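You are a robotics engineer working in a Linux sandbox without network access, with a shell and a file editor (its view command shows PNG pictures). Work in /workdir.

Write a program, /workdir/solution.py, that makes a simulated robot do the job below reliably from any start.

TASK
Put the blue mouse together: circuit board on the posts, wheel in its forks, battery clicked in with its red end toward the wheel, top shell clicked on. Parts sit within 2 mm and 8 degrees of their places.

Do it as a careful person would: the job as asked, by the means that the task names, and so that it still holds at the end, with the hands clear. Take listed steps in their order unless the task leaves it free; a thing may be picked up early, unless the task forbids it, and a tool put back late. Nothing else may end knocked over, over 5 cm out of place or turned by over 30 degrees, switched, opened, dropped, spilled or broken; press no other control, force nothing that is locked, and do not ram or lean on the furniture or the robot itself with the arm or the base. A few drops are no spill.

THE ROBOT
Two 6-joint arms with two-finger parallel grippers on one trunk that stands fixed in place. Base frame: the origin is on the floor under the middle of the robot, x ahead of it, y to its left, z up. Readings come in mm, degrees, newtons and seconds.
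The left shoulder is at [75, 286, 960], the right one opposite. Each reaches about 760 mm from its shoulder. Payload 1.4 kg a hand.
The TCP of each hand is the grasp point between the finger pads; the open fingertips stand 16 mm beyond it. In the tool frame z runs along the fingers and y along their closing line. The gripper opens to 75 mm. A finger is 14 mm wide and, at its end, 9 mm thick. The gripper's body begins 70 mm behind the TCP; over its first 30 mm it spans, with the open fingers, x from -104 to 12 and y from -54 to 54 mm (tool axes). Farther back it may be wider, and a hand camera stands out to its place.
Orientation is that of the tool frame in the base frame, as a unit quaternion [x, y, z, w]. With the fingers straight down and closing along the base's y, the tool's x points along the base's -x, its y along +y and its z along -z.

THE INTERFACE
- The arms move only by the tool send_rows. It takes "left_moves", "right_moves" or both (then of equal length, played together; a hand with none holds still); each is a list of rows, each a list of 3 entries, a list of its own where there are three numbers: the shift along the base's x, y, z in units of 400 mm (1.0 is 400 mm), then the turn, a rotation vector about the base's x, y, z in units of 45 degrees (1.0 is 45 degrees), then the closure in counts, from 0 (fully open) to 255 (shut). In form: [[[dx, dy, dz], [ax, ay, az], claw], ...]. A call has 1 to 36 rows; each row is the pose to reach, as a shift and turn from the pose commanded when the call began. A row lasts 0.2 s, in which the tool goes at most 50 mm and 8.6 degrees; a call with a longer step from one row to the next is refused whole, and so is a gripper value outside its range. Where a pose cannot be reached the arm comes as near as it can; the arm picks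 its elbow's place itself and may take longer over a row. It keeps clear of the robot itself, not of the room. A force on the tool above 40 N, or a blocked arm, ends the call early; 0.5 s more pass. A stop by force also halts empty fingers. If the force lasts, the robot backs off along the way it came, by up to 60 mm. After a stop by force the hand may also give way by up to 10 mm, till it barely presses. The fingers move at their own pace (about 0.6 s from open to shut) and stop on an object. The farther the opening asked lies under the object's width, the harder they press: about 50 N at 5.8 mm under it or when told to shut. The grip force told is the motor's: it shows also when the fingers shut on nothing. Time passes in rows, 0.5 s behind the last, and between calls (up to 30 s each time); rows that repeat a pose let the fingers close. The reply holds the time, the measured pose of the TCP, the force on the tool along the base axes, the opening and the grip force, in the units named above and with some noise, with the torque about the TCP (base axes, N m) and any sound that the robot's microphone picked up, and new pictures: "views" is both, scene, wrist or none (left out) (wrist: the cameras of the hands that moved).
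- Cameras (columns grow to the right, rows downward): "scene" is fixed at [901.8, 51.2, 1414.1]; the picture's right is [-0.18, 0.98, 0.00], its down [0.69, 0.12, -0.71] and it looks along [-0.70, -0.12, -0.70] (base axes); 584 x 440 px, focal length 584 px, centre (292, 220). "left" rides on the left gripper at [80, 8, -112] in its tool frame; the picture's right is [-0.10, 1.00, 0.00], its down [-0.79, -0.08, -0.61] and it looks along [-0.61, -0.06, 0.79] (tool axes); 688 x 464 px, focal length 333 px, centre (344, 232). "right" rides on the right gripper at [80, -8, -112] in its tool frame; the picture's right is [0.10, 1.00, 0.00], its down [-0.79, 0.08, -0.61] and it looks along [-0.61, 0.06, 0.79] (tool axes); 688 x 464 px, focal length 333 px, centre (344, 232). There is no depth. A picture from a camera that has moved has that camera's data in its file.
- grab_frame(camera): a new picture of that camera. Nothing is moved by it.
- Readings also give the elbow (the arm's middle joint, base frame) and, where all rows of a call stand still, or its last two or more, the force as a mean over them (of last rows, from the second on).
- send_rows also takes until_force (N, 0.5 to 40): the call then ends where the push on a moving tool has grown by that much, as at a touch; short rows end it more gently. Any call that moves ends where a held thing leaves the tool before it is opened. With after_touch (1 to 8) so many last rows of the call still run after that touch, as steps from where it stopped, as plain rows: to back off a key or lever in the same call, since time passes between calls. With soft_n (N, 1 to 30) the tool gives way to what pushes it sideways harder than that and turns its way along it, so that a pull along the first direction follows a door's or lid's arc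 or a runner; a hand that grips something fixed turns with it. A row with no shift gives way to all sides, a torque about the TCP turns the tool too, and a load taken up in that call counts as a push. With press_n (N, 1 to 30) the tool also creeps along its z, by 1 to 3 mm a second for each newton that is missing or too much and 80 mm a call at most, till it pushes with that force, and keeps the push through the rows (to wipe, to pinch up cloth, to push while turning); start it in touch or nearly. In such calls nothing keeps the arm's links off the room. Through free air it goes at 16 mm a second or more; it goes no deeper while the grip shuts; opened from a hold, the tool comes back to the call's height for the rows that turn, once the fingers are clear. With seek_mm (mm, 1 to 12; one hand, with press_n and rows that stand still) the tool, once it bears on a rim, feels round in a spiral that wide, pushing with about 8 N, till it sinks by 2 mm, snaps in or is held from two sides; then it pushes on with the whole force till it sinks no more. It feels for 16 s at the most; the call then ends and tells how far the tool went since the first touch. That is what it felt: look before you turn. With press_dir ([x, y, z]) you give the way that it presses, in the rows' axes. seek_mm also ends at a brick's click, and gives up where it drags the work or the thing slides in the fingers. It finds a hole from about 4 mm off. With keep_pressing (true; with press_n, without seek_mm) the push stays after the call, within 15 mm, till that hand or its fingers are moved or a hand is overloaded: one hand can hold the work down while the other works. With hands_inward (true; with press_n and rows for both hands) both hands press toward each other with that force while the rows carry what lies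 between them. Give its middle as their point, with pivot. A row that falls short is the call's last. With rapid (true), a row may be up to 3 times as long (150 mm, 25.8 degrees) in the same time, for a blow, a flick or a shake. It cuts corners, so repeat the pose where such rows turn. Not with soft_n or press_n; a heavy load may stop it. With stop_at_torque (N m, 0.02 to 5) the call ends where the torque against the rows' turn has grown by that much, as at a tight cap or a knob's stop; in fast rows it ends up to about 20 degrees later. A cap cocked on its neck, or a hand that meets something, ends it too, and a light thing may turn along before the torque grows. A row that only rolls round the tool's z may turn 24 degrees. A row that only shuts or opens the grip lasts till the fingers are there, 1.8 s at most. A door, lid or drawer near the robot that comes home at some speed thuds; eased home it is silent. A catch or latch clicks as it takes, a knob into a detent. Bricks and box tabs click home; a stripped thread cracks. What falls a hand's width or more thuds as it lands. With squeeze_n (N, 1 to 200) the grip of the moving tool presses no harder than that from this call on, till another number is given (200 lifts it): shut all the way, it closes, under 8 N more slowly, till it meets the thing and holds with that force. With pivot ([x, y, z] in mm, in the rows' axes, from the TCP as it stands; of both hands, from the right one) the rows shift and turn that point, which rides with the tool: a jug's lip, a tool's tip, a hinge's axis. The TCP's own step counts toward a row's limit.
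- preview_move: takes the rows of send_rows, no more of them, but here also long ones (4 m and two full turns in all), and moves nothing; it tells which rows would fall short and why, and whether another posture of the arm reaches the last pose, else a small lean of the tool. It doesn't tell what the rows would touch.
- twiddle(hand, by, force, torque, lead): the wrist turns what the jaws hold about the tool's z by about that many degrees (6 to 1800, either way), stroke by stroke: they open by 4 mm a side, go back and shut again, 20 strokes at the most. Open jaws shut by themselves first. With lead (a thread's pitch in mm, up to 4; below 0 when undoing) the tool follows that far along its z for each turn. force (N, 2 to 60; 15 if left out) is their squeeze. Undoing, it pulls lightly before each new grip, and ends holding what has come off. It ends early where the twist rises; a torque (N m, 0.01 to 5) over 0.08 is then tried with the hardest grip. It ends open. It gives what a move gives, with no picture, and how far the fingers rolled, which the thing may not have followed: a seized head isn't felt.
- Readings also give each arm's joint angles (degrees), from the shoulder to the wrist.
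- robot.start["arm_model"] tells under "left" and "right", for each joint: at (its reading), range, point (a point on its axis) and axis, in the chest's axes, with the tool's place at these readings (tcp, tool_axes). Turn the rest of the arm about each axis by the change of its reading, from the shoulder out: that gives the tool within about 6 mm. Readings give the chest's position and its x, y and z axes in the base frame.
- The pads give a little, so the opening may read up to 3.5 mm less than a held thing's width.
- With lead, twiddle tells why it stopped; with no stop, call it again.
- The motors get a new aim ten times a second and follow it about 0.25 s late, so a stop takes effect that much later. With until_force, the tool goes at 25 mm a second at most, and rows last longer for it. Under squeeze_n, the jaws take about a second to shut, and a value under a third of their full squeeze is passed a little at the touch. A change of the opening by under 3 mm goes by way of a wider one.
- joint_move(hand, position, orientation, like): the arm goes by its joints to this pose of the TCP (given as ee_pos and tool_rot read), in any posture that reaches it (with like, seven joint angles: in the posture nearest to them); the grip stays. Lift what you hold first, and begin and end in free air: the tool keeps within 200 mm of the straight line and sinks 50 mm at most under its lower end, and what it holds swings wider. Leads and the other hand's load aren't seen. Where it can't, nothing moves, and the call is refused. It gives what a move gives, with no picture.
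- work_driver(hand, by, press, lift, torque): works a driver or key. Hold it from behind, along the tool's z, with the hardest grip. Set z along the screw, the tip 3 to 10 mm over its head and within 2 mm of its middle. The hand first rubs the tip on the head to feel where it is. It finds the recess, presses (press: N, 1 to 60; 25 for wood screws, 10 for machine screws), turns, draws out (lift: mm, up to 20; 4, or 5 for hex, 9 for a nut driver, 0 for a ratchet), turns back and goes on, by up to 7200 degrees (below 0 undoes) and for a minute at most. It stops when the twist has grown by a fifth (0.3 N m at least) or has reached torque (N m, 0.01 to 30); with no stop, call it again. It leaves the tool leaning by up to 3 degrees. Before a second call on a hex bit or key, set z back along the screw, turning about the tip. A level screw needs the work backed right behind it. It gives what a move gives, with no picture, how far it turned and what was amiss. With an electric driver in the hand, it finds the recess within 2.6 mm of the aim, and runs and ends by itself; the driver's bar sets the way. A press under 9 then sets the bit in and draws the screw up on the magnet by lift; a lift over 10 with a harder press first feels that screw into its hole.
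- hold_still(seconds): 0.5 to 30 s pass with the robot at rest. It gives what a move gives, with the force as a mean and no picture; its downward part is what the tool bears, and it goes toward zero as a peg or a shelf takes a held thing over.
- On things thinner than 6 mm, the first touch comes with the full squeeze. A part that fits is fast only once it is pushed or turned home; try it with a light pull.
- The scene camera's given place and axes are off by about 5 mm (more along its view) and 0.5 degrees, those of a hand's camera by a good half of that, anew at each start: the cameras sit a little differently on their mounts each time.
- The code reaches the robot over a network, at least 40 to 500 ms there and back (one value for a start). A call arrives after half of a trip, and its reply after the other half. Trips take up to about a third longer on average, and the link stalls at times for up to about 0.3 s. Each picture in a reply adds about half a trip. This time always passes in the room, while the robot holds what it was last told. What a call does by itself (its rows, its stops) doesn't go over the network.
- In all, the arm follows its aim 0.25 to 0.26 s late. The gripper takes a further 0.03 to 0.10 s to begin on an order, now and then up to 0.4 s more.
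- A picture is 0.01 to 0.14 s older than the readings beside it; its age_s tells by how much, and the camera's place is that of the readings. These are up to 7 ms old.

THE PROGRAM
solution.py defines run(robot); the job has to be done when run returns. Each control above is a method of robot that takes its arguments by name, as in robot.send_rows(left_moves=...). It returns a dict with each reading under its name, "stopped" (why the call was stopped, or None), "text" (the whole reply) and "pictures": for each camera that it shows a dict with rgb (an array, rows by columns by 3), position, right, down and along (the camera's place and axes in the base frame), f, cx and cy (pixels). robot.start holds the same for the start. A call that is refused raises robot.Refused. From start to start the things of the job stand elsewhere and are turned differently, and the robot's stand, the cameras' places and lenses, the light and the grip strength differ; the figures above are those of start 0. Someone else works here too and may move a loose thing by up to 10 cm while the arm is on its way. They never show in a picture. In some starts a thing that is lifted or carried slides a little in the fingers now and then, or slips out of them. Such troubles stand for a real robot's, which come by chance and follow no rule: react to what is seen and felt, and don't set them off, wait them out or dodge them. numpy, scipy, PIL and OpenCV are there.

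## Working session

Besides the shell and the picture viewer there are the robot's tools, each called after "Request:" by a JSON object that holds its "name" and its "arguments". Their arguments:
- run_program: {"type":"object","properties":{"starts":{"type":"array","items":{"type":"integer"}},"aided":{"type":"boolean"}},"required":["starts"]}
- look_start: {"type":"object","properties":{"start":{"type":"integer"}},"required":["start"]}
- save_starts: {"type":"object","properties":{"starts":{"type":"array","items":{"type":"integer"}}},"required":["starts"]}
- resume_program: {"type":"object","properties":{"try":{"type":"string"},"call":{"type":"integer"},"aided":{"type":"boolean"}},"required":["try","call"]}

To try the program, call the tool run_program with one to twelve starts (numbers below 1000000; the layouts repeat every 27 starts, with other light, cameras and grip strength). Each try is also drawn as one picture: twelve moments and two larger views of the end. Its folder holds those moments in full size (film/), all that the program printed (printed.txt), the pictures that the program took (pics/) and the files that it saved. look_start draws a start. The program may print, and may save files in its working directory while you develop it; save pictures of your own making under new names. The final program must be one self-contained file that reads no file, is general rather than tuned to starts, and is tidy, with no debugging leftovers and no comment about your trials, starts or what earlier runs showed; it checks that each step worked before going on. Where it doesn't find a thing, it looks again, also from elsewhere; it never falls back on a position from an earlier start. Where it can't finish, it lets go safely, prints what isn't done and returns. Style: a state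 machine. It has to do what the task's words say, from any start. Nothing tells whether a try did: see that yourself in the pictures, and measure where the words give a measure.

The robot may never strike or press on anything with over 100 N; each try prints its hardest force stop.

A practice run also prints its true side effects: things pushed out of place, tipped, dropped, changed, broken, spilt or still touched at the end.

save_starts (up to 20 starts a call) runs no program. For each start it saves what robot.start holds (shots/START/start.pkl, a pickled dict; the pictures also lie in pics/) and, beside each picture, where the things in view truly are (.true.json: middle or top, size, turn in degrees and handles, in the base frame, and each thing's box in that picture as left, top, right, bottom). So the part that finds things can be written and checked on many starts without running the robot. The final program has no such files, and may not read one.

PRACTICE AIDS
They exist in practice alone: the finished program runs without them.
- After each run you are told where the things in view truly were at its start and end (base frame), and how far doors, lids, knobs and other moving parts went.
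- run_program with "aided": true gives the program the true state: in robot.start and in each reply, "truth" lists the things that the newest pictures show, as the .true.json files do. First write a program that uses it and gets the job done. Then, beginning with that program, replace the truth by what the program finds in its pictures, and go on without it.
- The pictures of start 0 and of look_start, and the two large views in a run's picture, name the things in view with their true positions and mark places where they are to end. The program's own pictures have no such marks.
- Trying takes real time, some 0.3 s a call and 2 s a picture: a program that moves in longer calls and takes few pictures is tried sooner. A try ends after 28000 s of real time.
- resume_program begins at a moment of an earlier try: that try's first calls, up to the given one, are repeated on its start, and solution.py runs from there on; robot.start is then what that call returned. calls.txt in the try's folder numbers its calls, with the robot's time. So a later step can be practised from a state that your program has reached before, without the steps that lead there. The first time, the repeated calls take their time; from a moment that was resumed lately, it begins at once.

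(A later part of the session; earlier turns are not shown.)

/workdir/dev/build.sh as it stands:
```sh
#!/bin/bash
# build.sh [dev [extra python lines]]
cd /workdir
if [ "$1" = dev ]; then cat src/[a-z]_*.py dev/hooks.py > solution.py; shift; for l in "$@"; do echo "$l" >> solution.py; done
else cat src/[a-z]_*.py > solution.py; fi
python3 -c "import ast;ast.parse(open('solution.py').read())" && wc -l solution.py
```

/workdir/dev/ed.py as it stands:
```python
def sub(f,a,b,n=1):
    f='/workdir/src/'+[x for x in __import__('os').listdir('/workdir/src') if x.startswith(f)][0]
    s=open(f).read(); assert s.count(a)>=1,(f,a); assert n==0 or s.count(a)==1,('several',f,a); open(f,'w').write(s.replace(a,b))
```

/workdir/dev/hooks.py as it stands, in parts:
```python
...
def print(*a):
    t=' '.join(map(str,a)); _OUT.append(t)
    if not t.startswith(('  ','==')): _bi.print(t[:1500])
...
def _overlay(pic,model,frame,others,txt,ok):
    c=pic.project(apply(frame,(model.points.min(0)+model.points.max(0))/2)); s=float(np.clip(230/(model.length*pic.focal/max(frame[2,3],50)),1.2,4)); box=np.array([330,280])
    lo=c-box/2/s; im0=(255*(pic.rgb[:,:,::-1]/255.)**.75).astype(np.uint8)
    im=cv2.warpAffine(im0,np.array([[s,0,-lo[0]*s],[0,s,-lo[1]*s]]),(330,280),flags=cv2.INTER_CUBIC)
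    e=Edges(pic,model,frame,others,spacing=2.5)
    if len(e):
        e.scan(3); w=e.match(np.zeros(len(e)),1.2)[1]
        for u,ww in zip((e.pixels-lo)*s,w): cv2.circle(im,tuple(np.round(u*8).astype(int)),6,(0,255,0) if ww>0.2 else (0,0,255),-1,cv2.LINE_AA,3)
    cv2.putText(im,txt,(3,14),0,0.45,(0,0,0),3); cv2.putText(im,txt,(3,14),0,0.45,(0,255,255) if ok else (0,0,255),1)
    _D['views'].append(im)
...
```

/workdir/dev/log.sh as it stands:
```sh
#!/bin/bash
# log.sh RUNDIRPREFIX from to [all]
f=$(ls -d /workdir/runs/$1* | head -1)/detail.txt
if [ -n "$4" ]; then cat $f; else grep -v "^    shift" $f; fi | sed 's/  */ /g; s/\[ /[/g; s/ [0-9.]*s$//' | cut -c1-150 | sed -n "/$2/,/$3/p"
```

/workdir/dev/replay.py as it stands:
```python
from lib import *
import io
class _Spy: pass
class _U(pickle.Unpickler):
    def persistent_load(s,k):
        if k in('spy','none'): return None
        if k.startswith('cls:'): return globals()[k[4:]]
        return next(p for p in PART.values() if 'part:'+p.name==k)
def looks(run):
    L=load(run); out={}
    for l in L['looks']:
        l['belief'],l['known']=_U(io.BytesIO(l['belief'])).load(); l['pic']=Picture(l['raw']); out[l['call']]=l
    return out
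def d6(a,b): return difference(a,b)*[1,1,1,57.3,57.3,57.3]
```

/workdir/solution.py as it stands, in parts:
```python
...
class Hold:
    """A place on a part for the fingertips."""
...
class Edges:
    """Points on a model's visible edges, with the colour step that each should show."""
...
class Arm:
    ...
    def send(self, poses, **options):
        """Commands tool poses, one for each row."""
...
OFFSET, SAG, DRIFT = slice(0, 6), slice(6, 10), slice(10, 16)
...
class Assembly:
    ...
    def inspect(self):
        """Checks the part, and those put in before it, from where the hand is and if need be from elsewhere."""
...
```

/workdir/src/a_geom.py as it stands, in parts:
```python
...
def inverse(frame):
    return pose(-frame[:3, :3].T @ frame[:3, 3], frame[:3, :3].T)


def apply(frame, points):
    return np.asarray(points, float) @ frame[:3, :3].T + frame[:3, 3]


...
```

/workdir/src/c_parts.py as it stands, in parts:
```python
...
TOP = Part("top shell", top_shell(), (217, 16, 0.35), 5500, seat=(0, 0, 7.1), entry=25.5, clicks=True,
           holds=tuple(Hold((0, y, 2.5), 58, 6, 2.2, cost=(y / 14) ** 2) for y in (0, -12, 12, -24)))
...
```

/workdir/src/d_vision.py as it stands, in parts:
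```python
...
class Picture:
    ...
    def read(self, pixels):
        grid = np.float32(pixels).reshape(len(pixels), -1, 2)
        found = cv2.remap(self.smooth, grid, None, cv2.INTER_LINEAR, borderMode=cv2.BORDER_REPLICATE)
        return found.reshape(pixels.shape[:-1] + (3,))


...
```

Request:
{"name": "run_program", "arguments": {"starts": [134,135,136,137,138,139,140,141]}}

```text
start 134: the program ran to its end; ended at 462 s after 315 calls; force stops 0; side effects: none; picture: runs/035_start134/film.png
truly, at the start (base frame, mm): mouse circuit board middle [366.0, 82.0, 777.0], turned 140.0 degrees; orange scroll wheel middle [456.0, 18.0, 777.0], turned -45.0 degrees; mouse battery middle [532.0, -107.0, 771.0], turned -45.0 degrees; blue top shell middle [580.0, -163.0, 778.0], turned -39.0 degrees; yellow screwdriver middle [377.0, 234.0, 766.0], turned 129.0 degrees; smartphone middle [457.0, 254.0, 764.0], turned -55.0 degrees; green screwdriver middle [368.0, 386.0, 771.0], turned 43.0 degrees; mouse bottom shell middle [481.0, -56.0, 772.0], turned -45.0 degrees; screw tub middle [570.0, 120.0, 787.0], turned -45.0 degrees; shallow service tray middle [484.0, -60.0, 770.0], turned -45.0 degrees; eraser middle [459.0, 344.0, 764.0], turned -43.0 degrees; bench drawer middle [463.0, 18.0, 661.0], slid to 0.0 (shut 0.0, open 300.0); memory stick middle [609.0, 274.0, 823.0], turned -130.0 degrees; wired mouse middle [532.0, 346.0, 779.0], turned -57.0 degrees; memory stick middle [621.0, 276.0, 820.0], turned 51.0 degrees; memory stick middle [639.0, 246.0, 827.0], turned 52.0 degrees
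truly, at the end (base frame, mm): mouse circuit board middle [501.0, -42.0, 779.0], turned -44.0 degrees; orange scroll wheel middle [505.0, -38.0, 785.0], turned -45.0 degrees; mouse battery middle [465.0, -78.0, 774.0], turned -45.0 degrees; blue top shell middle [481.0, -62.0, 786.0], turned -44.0 degrees; green screwdriver middle [368.0, 386.0, 771.0], turned 43.0 degrees; keyboard receiver middle [286.0, 477.0, 789.0], turned 138.0 degrees; monitor plug middle [348.0, 465.0, 767.0], turned 34.0 degrees; processor cooler middle [224.0, 589.0, 802.0], turned -42.0 degrees; eraser middle [459.0, 344.0, 764.0], turned -43.0 degrees; yellow screwdriver middle [377.0, 234.0, 766.0], turned 129.0 degrees; fitted mainboard middle [244.0, 623.0, 788.0], turned -42.0 degrees; keypad phone middle [482.0, 407.0, 766.0], turned -58.0 degrees; smartphone middle [457.0, 254.0, 764.0], turned -55.0 degrees; mains connector middle [440.0, 565.0, 769.0], turned 45.0 degrees; wired mouse middle [532.0, 346.0, 779.0], turned -57.0 degrees; memory stick middle [503.0, 481.0, 762.0], turned -101.0 degrees
truly, parts that move: bench drawer slides from 0 (shut) to 300 (open) mm: 0 at the start, 0 to 0 on the way, 0 at the end
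DROPPED circuit board f=0.36  [-119.8   22.8   42.6] 0.2
Setback with the circuit board: dropped on purpose.
Setback with the circuit board: it has stopped 3 mm above its seat.
Setback with the circuit board: it has stopped 6 mm above its seat.
Setback with the top shell: there was no room for a finger beside it.
Setback with the top shell: there was no room for a finger beside it.
DROPPED top shell f=0.75 late [19.6 -2.9 50.2] 0.1
Setback with the top shell: dropped on purpose.
The mouse is put together.
END calls 315 t=462 cpu=35

start 135: the program ran to its end; ended at 482 s after 256 calls; force stops 0; side effects: none; picture: runs/035_start135/film.png
truly, at the start (base frame, mm): mouse circuit board middle [544.0, -49.0, 776.0], turned 112.0 degrees; orange scroll wheel middle [350.0, 53.0, 777.0], turned -45.0 degrees; mouse battery middle [425.0, -72.0, 771.0], turned -45.0 degrees; blue top shell middle [470.0, -117.0, 778.0], turned -45.0 degrees; mouse bottom shell middle [375.0, -21.0, 772.0], turned -45.0 degrees; shallow service tray middle [378.0, -25.0, 770.0], turned -45.0 degrees; yellow screwdriver middle [271.0, 269.0, 766.0], turned 129.0 degrees; screw tub middle [464.0, 156.0, 787.0], turned -45.0 degrees; 6 mm case screw middle [446.0, 182.0, 767.0], turned -83.0 degrees; 6 mm case screw middle [462.0, 186.0, 767.0], turned 125.0 degrees; 6 mm case screw middle [473.0, 171.0, 772.0], turned 114.0 degrees; 8 mm case screw middle [479.0, 164.0, 770.0], turned -88.0 degrees; 8 mm case screw middle [484.0, 160.0, 770.0], turned -50.0 degrees; 6 mm case screw middle [470.0, 178.0, 769.0], turned 90.0 degrees; 6 mm case screw middle [452.0, 209.0, 767.0], turned 36.0 degrees; 8 mm case screw middle [487.0, 167.0, 772.0], turned 159.0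 degrees
truly, at the end (base frame, mm): mouse circuit board middle [389.0, 0.0, 779.0], turned -45.0 degrees; orange scroll wheel middle [393.0, 4.0, 785.0], turned -44.0 degrees; mouse battery middle [354.0, -37.0, 775.0], turned -44.0 degrees; blue top shell middle [369.0, -21.0, 786.0], turned -44.0 degrees; green screwdriver middle [262.0, 421.0, 771.0], turned 43.0 degrees; keyboard receiver middle [180.0, 512.0, 789.0], turned 138.0 degrees; eraser middle [354.0, 379.0, 764.0], turned -43.0 degrees; monitor plug middle [243.0, 500.0, 767.0], turned 34.0 degrees; yellow screwdriver middle [271.0, 269.0, 766.0], turned 129.0 degrees; smartphone middle [351.0, 289.0, 764.0], turned -55.0 degrees; keypad phone middle [376.0, 443.0, 766.0], turned -58.0 degrees; wired mouse middle [426.0, 381.0, 779.0], turned -57.0 degrees; memory stick middle [503.0, 309.0, 823.0], turned -130.0 degrees; memory stick middle [518.0, 325.0, 817.0], turned -124.0 degrees; memory stick middle [515.0, 311.0, 820.0], turned 51.0 degrees; memory stick middle [525.0, 333.0, 814.0], turned -124.0 degrees
truly, parts that move: bench drawer slides from 0 (shut) to 300 (open) mm: 0 at the start, 0 to 0 on the way, 0 at the end
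DROPPED circuit board f=0.63  [ 5.  10.3 39.1] 0.0
Setback with the circuit board: dropped on purpose.
Setback with the circuit board: it has stopped 5 mm above its seat.
DROPPED top shell f=0.24 late [54.4 -2.4 57.5] 0.1
Setback with the top shell: dropped on purpose.
The mouse is put together.
END calls 256 t=482 cpu=43

start 136: the program ran to its end; ended at 352 s after 222 calls; force stops 0; side effects: none; picture: runs/035_start136/film.png
truly, at the start (base frame, mm): mouse circuit board middle [459.0, 96.0, 777.0], turned -155.0 degrees; orange scroll wheel middle [456.0, 18.0, 777.0], turned -45.0 degrees; mouse battery middle [531.0, -107.0, 771.0], turned -45.0 degrees; blue top shell middle [576.0, -152.0, 778.0], turned -45.0 degrees; yellow screwdriver middle [377.0, 234.0, 766.0], turned 129.0 degrees; mouse bottom shell middle [481.0, -57.0, 772.0], turned -45.0 degrees; shallow service tray middle [484.0, -60.0, 770.0], turned -45.0 degrees; 8 mm case screw middle [523.0, 122.0, 769.0], turned -135.0 degrees; smartphone middle [457.0, 254.0, 764.0], turned -55.0 degrees; 6 mm case screw middle [524.0, 141.0, 767.0], turned 114.0 degrees; green screwdriver middle [368.0, 386.0, 771.0], turned 43.0 degrees; 6 mm case screw middle [532.0, 131.0, 767.0], turned 163.0 degrees; 6 mm case screw middle [535.0, 100.0, 767.0], turned -145.0 degrees; 6 mm case screw middle [538.0, 116.0, 767.0], turned -123.0 degrees; 6 mm case screw middle [539.0, 127.0, 768.0], turned 48.0 degrees; 6 mm case screw middle [537.0, 141.0, 767.0], turned 51.0 degrees
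truly, at the end (base frame, mm): mouse circuit board middle [499.0, -32.0, 779.0], turned -42.0 degrees; orange scroll wheel middle [502.0, -28.0, 785.0], turned -43.0 degrees; mouse battery middle [464.0, -69.0, 775.0], turned -44.0 degrees; blue top shell middle [480.0, -53.0, 786.0], turned -43.0 degrees; yellow screwdriver middle [377.0, 234.0, 766.0], turned 129.0 degrees; smartphone middle [457.0, 254.0, 764.0], turned -55.0 degrees; 6 mm case screw middle [524.0, 141.0, 767.0], turned 114.0 degrees; 6 mm case screw middle [537.0, 141.0, 767.0], turned 51.0 degrees; 8 mm case screw middle [523.0, 122.0, 769.0], turned -135.0 degrees; 6 mm case screw middle [532.0, 131.0, 767.0], turned 163.0 degrees; 6 mm case screw middle [552.0, 146.0, 767.0], turned -83.0 degrees; 6 mm case screw middle [539.0, 127.0, 768.0], turned 48.0 degrees; 6 mm case screw middle [545.0, 129.0, 767.0], turned 2.0 degrees; memory stick middle [639.0, 246.0, 827.0], turned 51.0 degrees; 6 mm case screw middle [538.0, 116.0, 767.0], turned -123.0 degrees; mouse bottom shell middle [480.0, -53.0, 772.0], turned -44.0 degrees
DROPPED circuit board f=0.54  [-97.8  21.7  42.4] 0.0
Setback with the circuit board: dropped on purpose.
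DROPPED top shell f=0.05 late [72.  -5.  52.6] 0.0
Setback with the top shell: dropped on purpose.
The mouse is put together.
END calls 222 t=352 cpu=45

start 137: the program ran to its end; ended at 437 s after 268 calls; force stops 0; side effects: none; picture: runs/035_start137/film.png
truly, at the start (base frame, mm): mouse circuit board middle [482.0, 229.0, 775.0], turned 62.0 degrees; orange scroll wheel middle [421.0, 195.0, 777.0], turned -45.0 degrees; mouse battery middle [496.0, 70.0, 771.0], turned -45.0 degrees; blue top shell middle [541.0, 25.0, 778.0], turned -45.0 degrees; yellow screwdriver middle [342.0, 410.0, 766.0], turned 129.0 degrees; 8 mm case screw middle [488.0, 299.0, 769.0], turned -135.0 degrees; 6 mm case screw middle [489.0, 318.0, 767.0], turned 114.0 degrees; mouse bottom shell middle [445.0, 120.0, 772.0], turned -45.0 degrees; 6 mm case screw middle [500.0, 277.0, 767.0], turned -145.0 degrees; 6 mm case screw middle [503.0, 293.0, 767.0], turned -123.0 degrees; shallow service tray middle [449.0, 117.0, 770.0], turned -45.0 degrees; 6 mm case screw middle [501.0, 318.0, 767.0], turned 51.0 degrees; smartphone middle [422.0, 431.0, 764.0], turned -55.0 degrees; 8 mm case screw middle [517.0, 286.0, 772.0], turned 153.0 degrees; 8 mm case screw middle [515.0, 275.0, 768.0], turned 166.0 degrees; 6 mm case screw middle [509.0, 305.0, 767.0], turned 2.0 degrees
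truly, at the end (base frame, mm): orange scroll wheel middle [467.0, 147.0, 785.0], turned -47.0 degrees; mouse battery middle [425.0, 109.0, 774.0], turned -48.0 degrees; blue top shell middle [442.0, 124.0, 786.0], turned -48.0 degrees; yellow screwdriver middle [342.0, 410.0, 766.0], turned 129.0 degrees; green screwdriver middle [333.0, 563.0, 771.0], turned 43.0 degrees; smartphone middle [422.0, 431.0, 764.0], turned -55.0 degrees; 6 mm case screw middle [489.0, 318.0, 767.0], turned 114.0 degrees; eraser middle [424.0, 520.0, 764.0], turned -43.0 degrees; 8 mm case screw middle [488.0, 299.0, 769.0], turned -135.0 degrees; 6 mm case screw middle [501.0, 318.0, 767.0], turned 51.0 degrees; 6 mm case screw middle [503.0, 293.0, 767.0], turned -123.0 degrees; 6 mm case screw middle [500.0, 277.0, 767.0], turned -145.0 degrees; 6 mm case screw middle [509.0, 305.0, 767.0], turned 2.0 degrees; 6 mm case screw middle [516.0, 323.0, 767.0], turned -83.0 degrees; 8 mm case screw middle [517.0, 286.0, 772.0], turned 153.0 degrees; 6 mm case screw middle [523.0, 350.0, 767.0], turned 36.0 degrees
truly, parts that move: bench drawer slides from 0 (shut) to 300 (open) mm: 0 at the start, 0 to 0 on the way, 0 at the end
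Setback with the circuit board: it is not seen where it lay.
Setback with the circuit board: the arm fell short of a pose.
Setback with the top shell: there was no room for a finger beside it.
DROPPED top shell f=0.01 late [71.7 -1.1 52.9] 0.0
Setback with the top shell: dropped on purpose.
The mouse is put together.
END calls 268 t=437 cpu=47

start 138: the program ran to its end; ended at 434 s after 240 calls; force stops 0; side effects: none; picture: runs/035_start138/film.png
truly, at the start (base frame, mm): mouse circuit board middle [303.0, 67.0, 778.0], turned 133.0 degrees; orange scroll wheel middle [421.0, 124.0, 777.0], turned -45.0 degrees; mouse battery middle [496.0, -1.0, 771.0], turned -45.0 degrees; blue top shell middle [541.0, -46.0, 778.0], turned -45.0 degrees; mouse bottom shell middle [445.0, 50.0, 772.0], turned -45.0 degrees; shallow service tray middle [449.0, 46.0, 770.0], turned -45.0 degrees; yellow screwdriver middle [342.0, 340.0, 766.0], turned 129.0 degrees; 6 mm case screw middle [522.0, 227.0, 767.0], turned 164.0 degrees; screw tub middle [534.0, 226.0, 787.0], turned -45.0 degrees; 6 mm case screw middle [520.0, 239.0, 767.0], turned 91.0 degrees; 8 mm case screw middle [537.0, 221.0, 773.0], turned 155.0 degrees; smartphone middle [422.0, 360.0, 764.0], turned -55.0 degrees; 6 mm case screw middle [544.0, 242.0, 772.0], turned 114.0 degrees; 6 mm case screw middle [523.0, 280.0, 767.0], turned 36.0 degrees; bench drawer middle [428.0, 124.0, 661.0], slid to 0.0 (shut 0.0, open 300.0); 8 mm case screw middle [558.0, 238.0, 772.0], turned 160.0 degrees
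truly, at the end (base frame, mm): mouse circuit board middle [464.0, 71.0, 779.0], turned -42.0 degrees; orange scroll wheel middle [468.0, 76.0, 785.0], turned -42.0 degrees; mouse battery middle [429.0, 34.0, 774.0], turned -43.0 degrees; blue top shell middle [445.0, 50.0, 786.0], turned -42.0 degrees; green screwdriver middle [333.0, 492.0, 771.0], turned 43.0 degrees; yellow screwdriver middle [342.0, 340.0, 766.0], turned 129.0 degrees; smartphone middle [422.0, 360.0, 764.0], turned -55.0 degrees; eraser middle [424.0, 450.0, 764.0], turned -43.0 degrees; monitor plug middle [313.0, 571.0, 767.0], turned 34.0 degrees; keypad phone middle [447.0, 514.0, 766.0], turned -58.0 degrees; wired mouse middle [497.0, 452.0, 779.0], turned -57.0 degrees; memory stick middle [574.0, 380.0, 823.0], turned -130.0 degrees; memory stick middle [586.0, 382.0, 820.0], turned 51.0 degrees; screw tub middle [534.0, 226.0, 787.0], turned -45.0 degrees; memory stick middle [589.0, 396.0, 817.0], turned -124.0 degrees; memory stick middle [595.0, 404.0, 814.0], turned -124.0 degrees
truly, parts that move: bench drawer slides from 0 (shut) to 300 (open) mm: 0 at the start, 0 to 0 on the way, 0 at the end
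DROPPED circuit board f=0.16  [-90.6 -63.7  41.5] 0.2
Setback with the circuit board: dropped on purpose.
Setback with the top shell: there was no room for a finger beside it.
DROPPED top shell f=0.45 late [40.7 -1.6 52.4] 0.0
Setback with the top shell: dropped on purpose.
The mouse is put together.
END calls 240 t=434 cpu=49

start 139: the program ran to its end; ended at 896 s after 497 calls; force stops 0; side effects: none; picture: runs/035_start139/film.png
truly, at the start (base frame, mm): mouse circuit board middle [256.0, 174.0, 775.0], turned 24.0 degrees; orange scroll wheel middle [421.0, 195.0, 777.0], turned -45.0 degrees; mouse battery middle [496.0, 70.0, 771.0], turned -45.0 degrees; blue top shell middle [534.0, 10.0, 778.0], turned 123.0 degrees; yellow screwdriver middle [342.0, 410.0, 766.0], turned 129.0 degrees; 6 mm case screw middle [503.0, 293.0, 767.0], turned -123.0 degrees; 6 mm case screw middle [504.0, 303.0, 768.0], turned 48.0 degrees; 8 mm case screw middle [517.0, 286.0, 772.0], turned 153.0 degrees; smartphone middle [422.0, 431.0, 764.0], turned -55.0 degrees; 6 mm case screw middle [513.0, 281.0, 768.0], turned -98.0 degrees; 6 mm case screw middle [516.0, 291.0, 767.0], turned -33.0 degrees; 8 mm case screw middle [526.0, 281.0, 773.0], turned -108.0 degrees; 6 mm case screw middle [516.0, 323.0, 767.0], turned -83.0 degrees; 6 mm case screw middle [520.0, 309.0, 767.0], turned 91.0 degrees; screw tub middle [535.0, 297.0, 787.0], turned -45.0 degrees; 6 mm case screw middle [523.0, 298.0, 767.0], turned 164.0 degrees
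truly, at the end (base frame, mm): mouse circuit board middle [445.0, 150.0, 779.0], turned -40.0 degrees; orange scroll wheel middle [449.0, 155.0, 785.0], turned -40.0 degrees; blue top shell middle [427.0, 129.0, 786.0], turned -40.0 degrees; yellow screwdriver middle [342.0, 410.0, 766.0], turned 129.0 degrees; green screwdriver middle [333.0, 563.0, 771.0], turned 43.0 degrees; smartphone middle [422.0, 431.0, 764.0], turned -55.0 degrees; eraser middle [424.0, 520.0, 764.0], turned -43.0 degrees; screw tub middle [535.0, 297.0, 787.0], turned -45.0 degrees; wired mouse middle [497.0, 523.0, 779.0], turned -57.0 degrees; mouse bottom shell middle [427.0, 129.0, 772.0], turned -40.0 degrees; keyboard receiver middle [251.0, 654.0, 789.0], turned 138.0 degrees; monitor plug middle [313.0, 641.0, 767.0], turned 34.0 degrees; keypad phone middle [447.0, 584.0, 766.0], turned -58.0 degrees; shallow service tray middle [449.0, 117.0, 770.0], turned -45.0 degrees; bench drawer middle [428.0, 195.0, 661.0], slid to 0.0 (shut 0.0, open 300.0); memory stick middle [467.0, 658.0, 762.0], turned -101.0 degrees
truly, parts that move: bench drawer slides from 0 (shut) to 300 (open) mm: 0 at the start, 0 to 0 on the way, 0 at the end; keyboard tray slides from 0 (shut) to 240 (open) mm: 0 at the start, 0 to 0 on the way, 0 at the end
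DROPPED circuit board f=0.75  [-43.8  -4.3  46.6] 0.0
Setback with the circuit board: dropped on purpose.
Setback with the top shell: there was no room for a finger beside it.
DROPPED top shell f=0.98 late [-2.5 -0.3 53.3] 0.0
Setback with the top shell: dropped on purpose.
Setback with the top shell: it has stopped 1 mm above its seat.
Setback with the top shell: it has stopped 1 mm above its seat.
Setback with the top shell: it has stopped 1 mm above its seat.
Setback with the top shell: it has stopped 1 mm above its seat.
Setback with the top shell: it has stopped 1 mm above its seat.
Setback with the top shell: it has stopped 1 mm above its seat.
Setback with the top shell: there was no room for a finger beside it.
The mouse is put together.
END calls 497 t=896 cpu=68

start 140: the program ran to its end; ended at 476 s after 299 calls; force stops 0; side effects: none; picture: runs/035_start140/film.png
truly, at the start (base frame, mm): mouse circuit board middle [235.0, 188.0, 769.0], turned 88.0 degrees; orange scroll wheel middle [315.0, 89.0, 777.0], turned -45.0 degrees; mouse battery middle [390.0, -36.0, 771.0], turned -45.0 degrees; blue top shell middle [435.0, -81.0, 778.0], turned -45.0 degrees; 6 mm case screw middle [391.0, 202.0, 767.0], turned 163.0 degrees; 6 mm case screw middle [397.0, 187.0, 767.0], turned -123.0 degrees; 8 mm case screw middle [411.0, 179.0, 772.0], turned 153.0 degrees; 6 mm case screw middle [400.0, 181.0, 767.0], turned 129.0 degrees; 6 mm case screw middle [398.0, 197.0, 768.0], turned 48.0 degrees; 8 mm case screw middle [420.0, 175.0, 773.0], turned -108.0 degrees; 8 mm case screw middle [409.0, 169.0, 768.0], turned 166.0 degrees; 6 mm case screw middle [407.0, 175.0, 768.0], turned -98.0 degrees; 6 mm case screw middle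 [395.0, 212.0, 767.0], turned 51.0 degrees; 6 mm case screw middle [403.0, 199.0, 767.0], turned 2.0 degrees; 6 mm case screw middle [410.0, 185.0, 767.0], turned -33.0 degrees; screw tub middle [429.0, 191.0, 787.0], turned -45.0 degrees
truly, at the end (base frame, mm): orange scroll wheel middle [360.0, 40.0, 785.0], turned -44.0 degrees; blue top shell middle [336.0, 16.0, 786.0], turned -44.0 degrees; smartphone middle [316.0, 325.0, 764.0], turned -55.0 degrees; yellow screwdriver middle [236.0, 304.0, 766.0], turned 129.0 degrees; green screwdriver middle [227.0, 457.0, 771.0], turned 43.0 degrees; eraser middle [318.0, 414.0, 764.0], turned -43.0 degrees; wired mouse middle [391.0, 416.0, 779.0], turned -57.0 degrees; memory stick middle [468.0, 344.0, 823.0], turned -130.0 degrees; keypad phone middle [341.0, 478.0, 766.0], turned -58.0 degrees; memory stick middle [480.0, 346.0, 820.0], turned 51.0 degrees; memory stick middle [483.0, 361.0, 817.0], turned -124.0 degrees; monitor plug middle [207.0, 535.0, 767.0], turned 34.0 degrees; memory stick middle [489.0, 369.0, 814.0], turned -124.0 degrees; memory stick middle [498.0, 317.0, 827.0], turned 51.0 degrees; keyboard receiver middle [145.0, 548.0, 789.0], turned 138.0 degrees; memory stick middle [497.0, 377.0, 812.0], turned -124.0 degrees
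truly, parts that move: bench drawer slides from 0 (shut) to 300 (open) mm: 0 at the start, 0 to 0 on the way, 0 at the end
DROPPED circuit board f=0.47  [-103.    40.3   38.6] 0.0
Setback with the circuit board: dropped on purpose.
Setback with the top shell: there was no room for a finger beside it.
DROPPED top shell f=0.82 late [11.8 -1.3 52.9] 0.0
Setback with the top shell: dropped on purpose.
Setback with the top shell: there was no room for a finger beside it.
Setback with the top shell: it has stopped 4 mm above its seat.
The mouse is put together.
END calls 299 t=476 cpu=53

start 141: the program ran to its end; ended at 408 s after 238 calls; force stops 0; side effects: none; picture: runs/035_start141/film.png
truly, at the start (base frame, mm): mouse circuit board middle [294.0, -12.0, 775.0], turned 117.0 degrees; orange scroll wheel middle [421.0, 53.0, 777.0], turned -45.0 degrees; mouse battery middle [496.0, -72.0, 771.0], turned -45.0 degrees; blue top shell middle [541.0, -117.0, 778.0], turned -45.0 degrees; yellow screwdriver middle [342.0, 269.0, 766.0], turned 129.0 degrees; smartphone middle [422.0, 289.0, 764.0], turned -55.0 degrees; 8 mm case screw middle [517.0, 144.0, 772.0], turned 153.0 degrees; 8 mm case screw middle [526.0, 140.0, 773.0], turned -108.0 degrees; mouse bottom shell middle [445.0, -21.0, 772.0], turned -45.0 degrees; 6 mm case screw middle [516.0, 182.0, 767.0], turned -83.0 degrees; 6 mm case screw middle [520.0, 168.0, 767.0], turned 91.0 degrees; 6 mm case screw middle [523.0, 156.0, 767.0], turned 164.0 degrees; screw tub middle [535.0, 156.0, 787.0], turned -45.0 degrees; shallow service tray middle [449.0, -25.0, 770.0], turned -45.0 degrees; 6 mm case screw middle [526.0, 169.0, 768.0], turned -177.0 degrees; 8 mm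 case screw middle [537.0, 150.0, 773.0], turned 155.0 degrees
truly, at the end (base frame, mm): mouse circuit board middle [467.0, -3.0, 779.0], turned -45.0 degrees; orange scroll wheel middle [472.0, 1.0, 785.0], turned -44.0 degrees; mouse battery middle [432.0, -38.0, 775.0], turned -46.0 degrees; blue top shell middle [447.0, -23.0, 786.0], turned -45.0 degrees; green screwdriver middle [333.0, 421.0, 771.0], turned 43.0 degrees; keyboard receiver middle [251.0, 512.0, 789.0], turned 138.0 degrees; yellow screwdriver middle [342.0, 269.0, 766.0], turned 129.0 degrees; monitor plug middle [313.0, 500.0, 767.0], turned 34.0 degrees; eraser middle [424.0, 379.0, 764.0], turned -43.0 degrees; smartphone middle [422.0, 289.0, 764.0], turned -55.0 degrees; keypad phone middle [447.0, 443.0, 766.0], turned -58.0 degrees; wired mouse middle [497.0, 381.0, 779.0], turned -57.0 degrees; memory stick middle [574.0, 309.0, 823.0], turned -130.0 degrees; memory stick middle [589.0, 325.0, 817.0], turned -124.0 degrees; memory stick middle [586.0, 311.0, 820.0], turned 51.0 degrees; memory stick middle [595.0, 333.0, 814.0], turned -124.0 degrees
truly, parts that move: bench drawer slides from 0 (shut) to 300 (open) mm: 0 at the start, 0 to 0 on the way, 0 at the end
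DROPPED circuit board f=0.61  [-37.2 -24.5  44.1] 0.0
Setback with the circuit board: dropped on purpose.
Setback with the circuit board: the circuit board was not found.
DROPPED top shell f=0.51  [103.3  -2.2  43.2] 0.0
Setback with the top shell: dropped on purpose.
The mouse is put together.
END calls 238 t=408 cpu=38
```

```bash
cd /workdir && cat runs/035_start139/detail.txt | sed 's/  */ /g; s/\[ /[/g' | cut -c1-140 | sed -n '/DROPPED top/,$p' | sed 's/ [0-9.]*s$//' > /tmp/l.txt; awk '/^Setback/{n++} n<2' /tmp/l.txt | grep -v "^ shift"; echo ......; awk '/^Setback/{n++} n>=7' /tmp/l.txt | grep -E "^(==| exert| #| grip|Setb| bottom)" | tail -40
```

```text
DROPPED top shell f=0.98 late [-2.5 -0.3 53.3] 0.0
Setback with the top shell: dropped on purpose.
== recover top shell #185 t=331 cpu=29
 grip #186 64.0 -> 64.6 0.1 F [-0.3 0.2 0.3]
== choose top shell #186 t=333 cpu=29
== find top shell #186 t=333 cpu=29
 travel #187 left [433.4 129.5 878.6] miss [0.8 0.4 5.2] q [21. 42. 72. 65. 90. 48.] F [1.6 -0.4 -1. ]
 look #188 left camera fingers *0.94 s0.7 d0.2 n258
 recognise top shell [430. 120.7 778. ] 0.76 n298 [438.8 128.2 770.5]
 top shell ok *0.76 s0.4 d3.8 n298 [1.3 1.7 -1.6 0.4 0.5 0.3]
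 bottom shell ok *0.53 s1.4 d0.4 n196 [436.7 127.9 764.9]
== plan top shell #188 t=336 cpu=30
== reach top shell #188 t=336 cpu=32 ('left', (0, 0, 2.5), 0, False, -1, 0, 0, '')
 grip #189 64.0 -> 64.9 0.1 F [2.2 -0.8 -0.1]
 travel #190 left [437.8 127.1 836.8] miss [0.5 1.5 0.2] q [20. 42. 80. 56. 90. 67.] F [1.8 -0.5 0.6]
 look #191 left camera fingers *0.99 s1.3 d0.6 n255
 bottom shell ok *0.55 s3.0 d3.3 n134 [436.7 128.3 765.1]
 top shell ok *0.73 s1.9 d1.7 n328 [1. 1. -0.2 -0.1 0.4 0.3]
 look #194 left camera fingers *1.00 s1.3 d0.5 n255
 top shell ok *0.67 s1.3 d0.5 n375 [1. 1. -0.2 -0.2 0.4 0.2]
 look #197 left camera fingers *0.88 s1.2 d0.5 n255
 top shell ok *0.60 s0.9 d0.4 n403 | 0.60 s0.1 d0.5 n402 [1. 1. -0.1 -0.3 0.4 0.2]
== pick top shell #197 t=352 cpu=33
 grip #198 0.0 -> 56.6 54.6 F [0.3 -0.2 1.2]
 look #200 left camera
 top shell ok *0.63 s0.5 d0.6 n387 [-2.2 0.3 28. -0.8 1.1 0.1]
== carry top shell #200 t=357 cpu=34
 travel #201 left [382.3 180.6 842. ] miss [1.2 0.7 2.7] q [15. 27. 104. 47. 91. 62.] F [1.6 -1. -0.7]
 look #202 left camera
 top shell ok *0.58 s0.5 d0.5 n389 | 0.58 s0.1 d0.5 n389 [-76. -0.4 50.3 -0.2 0.6 0.3]
 bottom shell ok *0.62 s3.7 d3.1 n1071 | 0.62 s1.2 d3.2 n1072 | 0.62 s0.7 d3.1 n1072 [436.8 128.4 765. ]
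 travel #203 left [436.2 128.5 834.1] miss [0.5 -0.9 -0.6] q [19. 40. 84. 53. 90. 67.] F [-2.4 1.1 -0.1]
== align top shell #203 t=366 cpu=37
 look #205 left camera
 top shell ok *0.65 s0.2 d0.1 n386 [-0.9 1.9 42.9 -0. -0.1 0.1]
 bottom shell ok *0.59 s1.0 d1.3 n201 [436.8 128.4 765. ]
 look #210 left camera
 top shell ok *0.64 s0.2 d0.1 n387 [-1.2 -0.1 29.1 0. 0.2 0.1]
 bottom shell ok *0.70 s0.6 d0.3 n128 [436.8 128.5 765. ]
== insert top shell #214 t=382 cpu=37
 exert #228 5 went [-0.2 0.8 -0.8] lead [-5.9 5. -12.7] F [0.3 -0.3 4. ] op 56.6 gap -0.2
 exert #229 7 went [0.1 0.5 -0.6] lead [-8.7 7.4 -18.1] F [-0.9 0.9 7.4] op 56.6 gap -0.8
 exert #230 9 went [0. 0.1 -0.4] lead [-11.3 10.1 -23.5] F [2.1 -0.7 9.7] op 56.6 gap -1.2
 exert #231 12 went [-0.6 0. -1.1] lead [-14.8 13.7 -30.5] F [1.1 -0.3 12.7] op 56.6 gap -2.3
 exert #232 15 went [-0.1 0.5 -0.6] lead [-19.3 16.7 -38.4] F [2.5 -0.6 15.3] op 56.6 gap -2.9
 exert #233 19 went [-0.1 0.4 -0.8] lead [-25.2 21.6 -47.9] F [1.4 -0.7 18.9] op 56.6 gap -3.6
 exert #234 23 went [-0.3 0.7 -0.8] lead [-31.4 26.2 -57.3] F [0.8 -0.4 22.1] op 56.6 gap -4.4
 exert #235 28 went [-2.6 0.9 -2.2] lead [-37. 32.1 -67.1] F [1.4 -0.8 26.8] op 56.6 gap -6.5
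 exert #236 0 went [2.6 -2.6 7. ] lead [-2.4 2.4 -7. ] F [-0.6 0.8 3.4] op 56.6 gap 0.3
 exert #237 0 went [0. -0.2 0.7] lead [-0. 0.2 -0.7] F [-0.8 0.7 0.5] op 56.6 gap 1.0
......
== set_down top shell #417 t=735 cpu=53
 exert #424 0 went [-0.3 -0.4 0.3] lead [0.3 0.4 -0.3] F [-1.5 0.5 0.5] op 56.6 gap 9.3
 grip #425 64.0 -> 64.8 0.1 F [1. -0.3 -0. ]
== choose top shell #426 t=750 cpu=53
== find top shell #426 t=750 cpu=53
 bottom shell ok *0.65 s3.4 d5.9 n479 [423.3 132.8 764.8]
== plan top shell #428 t=754 cpu=55
== reach top shell #428 t=754 cpu=56 ('right', (0, -12, 2.5), 0, False, -1, -25, 0, '')
 grip #430 64.0 -> 64.0 0.0 F [-0.3 -0.1 -0.1]
 bottom shell ok *0.88 s0.7 d13.1 n42 [423.3 132.8 764.8]
 exert #438 0 went [-0.8 0.1 -0.4] lead [0.8 -0.1 0.4] F [-1.3 -1.1 -0. ] op 64.0 
== make_room top shell #438 t=780 cpu=59
 grip #439 64.0 -> 64.0 0.0 F [-0.9 -0.9 -0.1]
Setback with the top shell: there was no room for a finger beside it.
== recover top shell #447 t=795 cpu=59
 grip #448 64.0 -> 64.0 0.0 F [0.7 0.7 0.2]
== choose top shell #449 t=798 cpu=59
== find top shell #449 t=798 cpu=59
 bottom shell ok *0.63 s1.6 d2.5 n133 [425.3 135.6 765.4]
== plan top shell #452 t=809 cpu=60
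== reach top shell #452 t=809 cpu=61 ('left', (0, 0, 2.5), 0, False, 1, 10, -4, '')
 grip #453 64.0 -> 64.5 0.1 F [-1.8 0.9 -0.2]
 bottom shell ok *0.40 s5.3 d9.8 n186 [423.5 135.7 765.1]
== pick top shell #462 t=831 cpu=63
 grip #463 0.0 -> 57.0 55.3 F [1.2 -0.8 0.7]
== carry top shell #465 t=835 cpu=64
 bottom shell ok 0.55 s7.1 d5.6 n1105 | *0.55 s2.1 d5.4 n1107 | 0.56 s1.3 d5.2 n1109 [417. 135.7 765.7]
== align top shell #468 t=844 cpu=66
 bottom shell NO 0.89 s0.2 d0.3 n23 [417. 135.7 765.7]
 bottom shell NO 0.96 s0.7 d1.0 n24 [417. 135.7 765.7]
== insert top shell #474 t=853 cpu=67
 #489 heard: snap
 exert #490 5 went [-0.5 -0.7 -0.8] lead [-12.3 3. -13.4] F [0.6 -1.1 6. ] op 57.0 gap -2.4
 exert #491 7 went [-0.3 -0.4 -0.5] lead [-17.8 4. -19.1] F [0.5 -0.7 8.7] op 57.0 gap -2.9
 exert #492 0 went [1.3 0.6 1.8] lead [-1.1 -0.6 -1.8] F [-0.4 0.4 1.9] op 57.0 gap -1.1
 exert #493 0 went [0.4 0.9 -0. ] lead [-0.4 -0.9 0. ] F [-0.4 -0.4 0.7] op 57.0 gap -1.1
== release top shell #493 t=884 cpu=68
 grip #494 64.0 -> 64.3 0.0 F [0.6 -0.5 0.4]
== choose top shell #496 t=890 cpu=68
== finish top shell #496 t=890 cpu=68
```

```bash
cd /workdir/dev && cat > v3.py <<'E'
import sys,glob,re,os
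from replay import *
for f in sorted(glob.glob('../runs/03[345]*/detail.txt')):
    run=f.split('/')[2]; t=open(f).read(); L=looks(run); out=[]
    for m in re.finditer(r'== insert top shell  #(\d+).*?(?=\n==)',t,re.S):
        c=max(k for k in L if k<=int(m.group(1))); l=L[c]; b=l['belief']; side=l['camera'].split()[0]
        tips=apply(inverse(b.frames[TOP.name]),[(x,y,16) for y in (-29,29) for x in (3.4,-7.2)])
        gaps=re.findall(r'gap (-?[\d.]+)',m.group(0)); ex=re.findall(r'exert #\d+ (\d+)',m.group(0))
        out.append('%s y%.0f z %s gap %s F%d'%(side[0],tips[:,1].mean(),np.round([tips[:2,2].min(),tips[2:,2].min()],1),gaps[-1],max(map(int,ex))))
    print(run,' | '.join(out))
E
python3 v3.py
```

```text
033_start111 r y0 z [2.3 1.9] gap 1.2 F7
033_start112 l y-0 z [3.1 6.7] gap 0.0 F7
033_start113 r y1 z [1.7 1.8] gap 1.2 F7
033_start114 r y-0 z [2.  1.6] gap 1.2 F7
033_start115 l y1 z [2.8 3. ] gap -0.6 F7
033_start116 r y-1 z [4.2 3.9] gap 0.7 F7
033_start117 r y1 z [1.8 1.5] gap 0.3 F7
033_start118 l y-0 z [2.3 6.7] gap 1.7 F28 | l y-0 z [2.2 6.6] gap -1.6 F28
033_start119 l y0 z [3.3 3.5] gap -0.6 F7
033_start120 r y-0 z [2.8 2.6] gap 0.0 F7
033_start121 r y1 z [1.5 1.5] gap 0.6 F7
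033_start122 r y-0 z [3.2 2.8] gap 1.4 F7
034_start109 r y-3 z [3.1 2.3] gap 0.7 F7
034_start123 r y0 z [1.4 1.4] gap 1.1 F7
034_start124 r y0 z [3.8 3.6] gap 0.7 F7
034_start125 r y-1 z [1.9 1.4] gap 1.4 F7
034_start126 r y-0 z [2.  1.9] gap 2.6 F7
034_start127 r y0 z [1.  1.1] gap 0.4 F7
034_start128 r y1 z [2.5 2.3] gap 0.9 F7
034_start129 r y-0 z [2.8 2.4] gap 1.5 F7
034_start130 r y1 z [6.  6.1] gap 0.1 F7
034_start131 r y-0 z [3.1 2.5] gap 0.5 F7
034_start132 r y0 z [1.6 1.5] gap 1.0 F9
034_start133 r y1 z [3.8 3.6] gap 0.5 F7
035_start134 r y1 z [4.1 4.4] gap 0.7 F7
035_start135 r y-2 z [5.1 8.7] gap -0.1 F7
035_start136 r y-1 z [2.2 5.9] gap 0.1 F7
035_start137 l y3 z [5.1 6.9] gap -0.6 F7
035_start138 r y0 z [5.2 9.1] gap 0.5 F7
035_start139 l y1 z [1.1 0.7] gap 1.0 F28 | l y1 z [1.  0.7] gap 1.1 F28 | l y1 z [1.  0.6] gap 1.3 F28 | l y1 z [1.  0.6] gap 0.9 F28 | l y1 z [0.9 0.7] gap 1.3 F28 | l y1 z [1.  0.7] gap 0.9 F28 | l y-1 z [2.3 7. ] gap -1.1 F7
035_start140 r y-10 z [4.2 4.9] gap 4.0 F28 | r y-12 z [4.8 5. ] gap 1.5 F7
035_start141 r y0 z [1.4 1.3] gap 1.7 F7
```

```bash
cd /workdir && cat runs/035_start137/detail.txt | sed 's/  */ /g; s/\[ /[/g' | cut -c1-260 | grep -B6 -A3 "fell short"; dev/log.sh 035_start141 'DROPPED circ' '== reach' | cut -c1-120 | head -50
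```

```text
 grip #32 0.0 -> 9.1 56.9 F [-1.8 0.5 0.5]
 shift #33 asked [0. 0. 35.] went [-1.6 0.3 28.6] twist 0.7 lead [0.9 -0.8 4.4] F [0.3 0.1 -1.3] op 9.0
 look #34 left camera
 circuit board ok *0.67 s0.4 d0.7 n421 [-50.9 65.9 24.2 -18.9 14.7 105.9] 0.1s
== carry circuit board #34 t=70 cpu=19
 #36 left hand out of reach, approached as far as the arm can: row 13 (row 13: joint 6 at its end (1 is at the shoulder); short by 4.0 mm and 7.0 degrees)
Setback with the circuit board: the arm fell short of a pose.
== recover circuit board #36 t=78 cpu=19
== carry circuit board #36 t=78 cpu=19
 travel #38 left [390.2 240.6 833.2] miss [-0.9 -0.5 -0.7] q [-4. 20. 121. 38. 76. 97.] F [1.1 -0.8 0. ]
DROPPED circuit board f=0.61 [-37.2 -24.5 44.1] 0.0
Setback with the circuit board: dropped on purpose.
== recover circuit board #22 t=41 cpu=5
 grip #23 27.2 -> 27.2 0.0 F [-0.4 0.3 -0.2]
== choose circuit board #23 t=43 cpu=5
== find circuit board #23 t=43 cpu=5
 travel #24 left [378.2 -0.5 872.1] miss [0.7 -1.2 1.2] q [44. 39. 75. 53. 90. 2.] F [2. -2.3 0.2]
 look #25 left camera fingers *0.79 s1.1 d0.5 n275
 recognise circuit board [388. -23.1 773.2] 0.07 n373 [394. -9.4 770.7]
 recognise circuit board [392.1 -13.6 772.9] 0.07 n371 [394. -9.4 770.7]
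 travel #26 left [250. 360. 1005.] miss [-0.5 -1.1 -0.4] q [-17. -21. 116. 67. 85. -15.] F [1.1 -0.5 0.7]
 travel #28 left [504.2 311.1 947.4] miss [1.3 -1.8 1.5] q [-1. 28. 76. 52. 89. 2.] F [-2.7 0.5 -1. ]
 look #29 left camera fingers 0.42 s0.7 d0.3 n272
 recognise circuit board [569.3 312.8 773.2] 0.02 n279 [564.3 316.3 757.7]
 travel #30 left [388.3 19.3 938.8] miss [-0.9 0.2 2.7] q [41. 26. 82. 49. 90. 2.] F [1.6 -1.1 0.3]
 look #31 left camera fingers 0.51 s0.8 d0.4 n275
 travel #32 left [250. 360. 1005.] miss [-1.3 -0.2 -0.7] q [-17. -21. 115. 67. 85. -15.] F [1.6 -0.1 1. ]
 travel #33 right [415.7 -291.9 956.1] miss [2.9 -1.1 0.3] q [1. 18. 88. 64. 90. 0.] F [-2.2 -0.3 -0.8]
 look #34 right camera fingers 0.45 s1.2 d4.4 n270
 recognise circuit board [449.6 -291.1 773.2] 0.01 n281 [457. -278.9 768.8]
 travel #35 right [340. 93.9 938.8] miss [0.9 1. -2.7] q [55. 40. 60. 60. 90. -0.] F [-1.4 -1.7 -0.8]
 look #36 right camera fingers *0.88 s1.4 d4.4 n270
 travel #37 right [405.2 -202.3 947.4] miss [-2.5 1.3 2.5] q [16. 20. 88. 62. 90. -0.] F [2.3 1.2 0.6]
 look #38 right camera fingers 0.45 s0.4 d0.1 n271
 travel #39 right [266.2 -49.2 947.4] miss [-1. 0.2 1.8] q [50. 12. 98. 60. 90. -0.] F [1.4 1.3 0.4]
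 look #40 right camera fingers *0.97 s0.6 d0.1 n269
 travel #41 right [491.1 -55.2 938.8] miss [1.5 -1. -1.5] q [30. 44. 52. 63. 90. 0.] F [-0.4 -0.4 -0.1]
 look #42 right camera fingers *0.85 s0.3 d0.0 n272
Setback with the circuit board: the circuit board was not found.
== recover circuit board #42 t=90 cpu=13
== choose circuit board #42 t=90 cpu=13
== find circuit board #42 t=90 cpu=13
 travel #43 right [392.2 -15.3 873.9] miss [-1.2 -1.5 -3.9] q [45. 47. 61. 71. 90. -46.] F [-0.3 -0.1 0.4]
 look #44 right camera fingers *1.01 s0.2 d0.1 n270
 recognise circuit board [400.2 -15.8 773.2] 0.89 n353 [400.1 -11.9 770.1]
 circuit board ok *0.89 s0.2 d4.4 n357 [-34.2 -46.3 3.7 -21.4 -11.5 63.4]
 bottom shell ok *0.62 s2.8 d10.8 n820 [439.8 -19.4 766.7]
 wheel ok *0.66 s0.5 d2.0 n69 [-69.9 1.2 -7.7 0.1 -0. 0.2]
== plan circuit board #44 t=94 cpu=17
== reach circuit board #44 t=94 cpu=17 ('left', (0, 6, 10.8), 0, False, 1, 0, 0, '')
```

```bash
cd /workdir/dev && cat > /tmp/x.py <<'E'
from ed import sub
sub('c','Hold((0, y, 2.5), 58, 6, 2.2, cost=(y / 14) ** 2)','Hold((0, y, 3.6), 58, 6, 2, cost=(y / 14) ** 2)')
sub('a','''import collections
''','''"""Puts the blue mouse together: circuit board, wheel, battery and top shell, in this order.

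The parts are found by fitting their shapes to the edges in the cameras' pictures. A Kalman filter joins these fits
with the arms' readings, so that the hands are steered by where things truly are. The state machine at the end of the
file takes each part through find, plan, reach, pick, carry, align, insert, release and inspect. A step that has not
worked raises Trouble, upon which the hand backs off and tries again.

Lengths are in mm, angles in radians unless a name or a note says otherwise, poses are 4 x 4 matrices.
"""

import collections
''')
sub('a','''# Lengths are in mm, angles in radians unless a name says otherwise, poses are 4 x 4 matrices.

''','')
E
PYTHONPATH=. python3 /tmp/x.py; cd .. && dev/build.sh && awk 'length>120' solution.py; python3 -m pyflakes solution.py; python3 - <<'E'
import ast,re,collections
src=open('/workdir/solution.py').read(); tree=ast.parse(src)
used=collections.Counter(re.findall(r'[A-Za-z_][A-Za-z_0-9]*',src))
for n in ast.walk(tree):
    if isinstance(n,(ast.FunctionDef,ast.ClassDef)) and used[n.name]<2: print('unused def',n.name)
    if isinstance(n,ast.Name) and isinstance(n.ctx,ast.Store) and used[n.id]<2: print('unused name',n.id,n.lineno)
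    if isinstance(n,ast.Attribute) and isinstance(n.ctx,ast.Store) and used[n.attr]<2: print('unused attr',n.attr,n.lineno)
    if isinstance(n,ast.FunctionDef):
        names={x.id for x in ast.walk(n) if isinstance(x,ast.Name) and isinstance(x.ctx,ast.Load)}
        for a in n.args.args+n.args.kwonlyargs+[x for x in (n.args.vararg,n.args.kwarg) if x]:
            if a.arg not in names and a.arg!='self': print('unused arg',n.name,a.arg)
        for x in ast.walk(n):
            if isinstance(x,ast.Name) and isinstance(x.ctx,ast.Store) and x.id not in names and x.id!='_': print('unused local',n.name,x.id)
E
grep -n "options\|rest=3\|spacing" solution.py; grep -n -B3 "^# -----" solution.py | grep -v "^--" | cut -c1-70 | head -50
```

```text
1889 solution.py
unused def __post_init__
unused def __len__
unused def __matmul__
unused def __getitem__
unused name OFFSET 791
unused name SAG 791
514:    def __init__(self, picture, model, frame, others=(), spacing=2.5, least=10.0):
523:        counts = np.diff(np.round(np.r_[0, np.cumsum(length)] / spacing)).astype(int)
596:def refine(picture, model, frame, others=(), reaches=(6, 3, 2), prior=None, spacing=2.5):
600:        edges = Edges(picture, model, frame, others, spacing)
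717:    def send(self, poses, **options):
721:        reply = self.robot.send_rows(**{self.side + "_moves": rows}, views="none", **options)
735:    def follow(self, waypoints, pace=35.0, rest=3, **options):
748:            replies.append(self.send(poses[:count], **options))
19-from scipy.spatial import Delaunay
20-from scipy.spatial.transform import Rotation
21-
22:# ---------------------------------------------------------------- 
85-    return frame @ pose(rot=turn(roll * np.eye(3)[axis]))
86-
87-
88:# ---------------------------------------------------------------- 
386-    return model.finish(clarity=0.88 if parts else 1)
387-
388-
389:# ----------------------------------------------------------------
634-    return pose(rot=turn(np.cross(before, after))) @ frame, float(
635-
636-
637:# ----------------------------------------------------------------
763-        return self.joints if joints is None else joints
764-
765-
766:# ----------------------------------------------------------------
895-        self.cov = (self.cov + self.cov.T) / 2
896-
897-
898:# ----------------------------------------------------------------
1028-    return best
1029-
1030-
1031:# ---------------------------------------------------------------
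1174-        return best
1175-
1176-
1177:# ---------------------------------------------------------------
1488-        return np.isfinite(cost)
1489-
1490-
1491:# ---------------------------------------------------------------
python3.13: No module named pyflakes
```

```bash
cd /workdir/dev && cat > /tmp/x.py <<'E'
from ed import sub
sub('f','''OFFSET, SAG, DRIFT = slice(0, 6), slice(6, 10), slice(10, 16)
''','''# An arm's unknowns are six offsets of its joints, four sags under its weight, and six drifts that follow no rule.
DRIFT = slice(10, 16)
''')
sub('d','others=(), spacing=2.5, least=10.0):','others=(), least=10.0):')
sub('d','/ spacing)).astype(int)','/ EDGE_SPACING)).astype(int)')
sub('d',', prior=None, spacing=2.5):',', prior=None):')
sub('d','Edges(picture, model, frame, others, spacing)','Edges(picture, model, frame, others)')
sub('d','''EDGE_NOISE = 1.0


''','')
sub('d','''BACKGROUND = np.array([165.0, 165.0, 155.0])
''','''BACKGROUND = np.array([165.0, 165.0, 155.0])
EDGE_SPACING, EDGE_NOISE = 2.5, 1.0     # pixels
''')
sub('e','def send(self, poses, **options):','def send(self, poses):')
sub('e',', views="none", **options)',', views="none")')
sub('e','pace=35.0, rest=3, **options):','pace=35.0):')
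sub('e','poses[-1:] * rest','poses[-1:] * 3')
sub('e','self.send(poses[:count], **options)','self.send(poses[:count])')
E
PYTHONPATH=. python3 /tmp/x.py; sed -i 's/others,spacing=2.5)/others)/' hooks.py; cd .. && dev/build.sh && grep -n "follow(\|\.send(" solution.py && python3 -c "
import solution; print('ok')" && rm -rf __pycache__
```

```text
1888 solution.py
733:    def follow(self, waypoints, pace=35.0):
746:            replies.append(self.send(poses[:count]))
753:        return self.follow([self.joints + torques / STIFFNESS], 12)
1395:        self.check(self.arm.follow([*route, end]))
1417:        self.check(arm.follow([joints], 12))
1463:        self.arm.send([self.arm.aim] * 4)
ok
```

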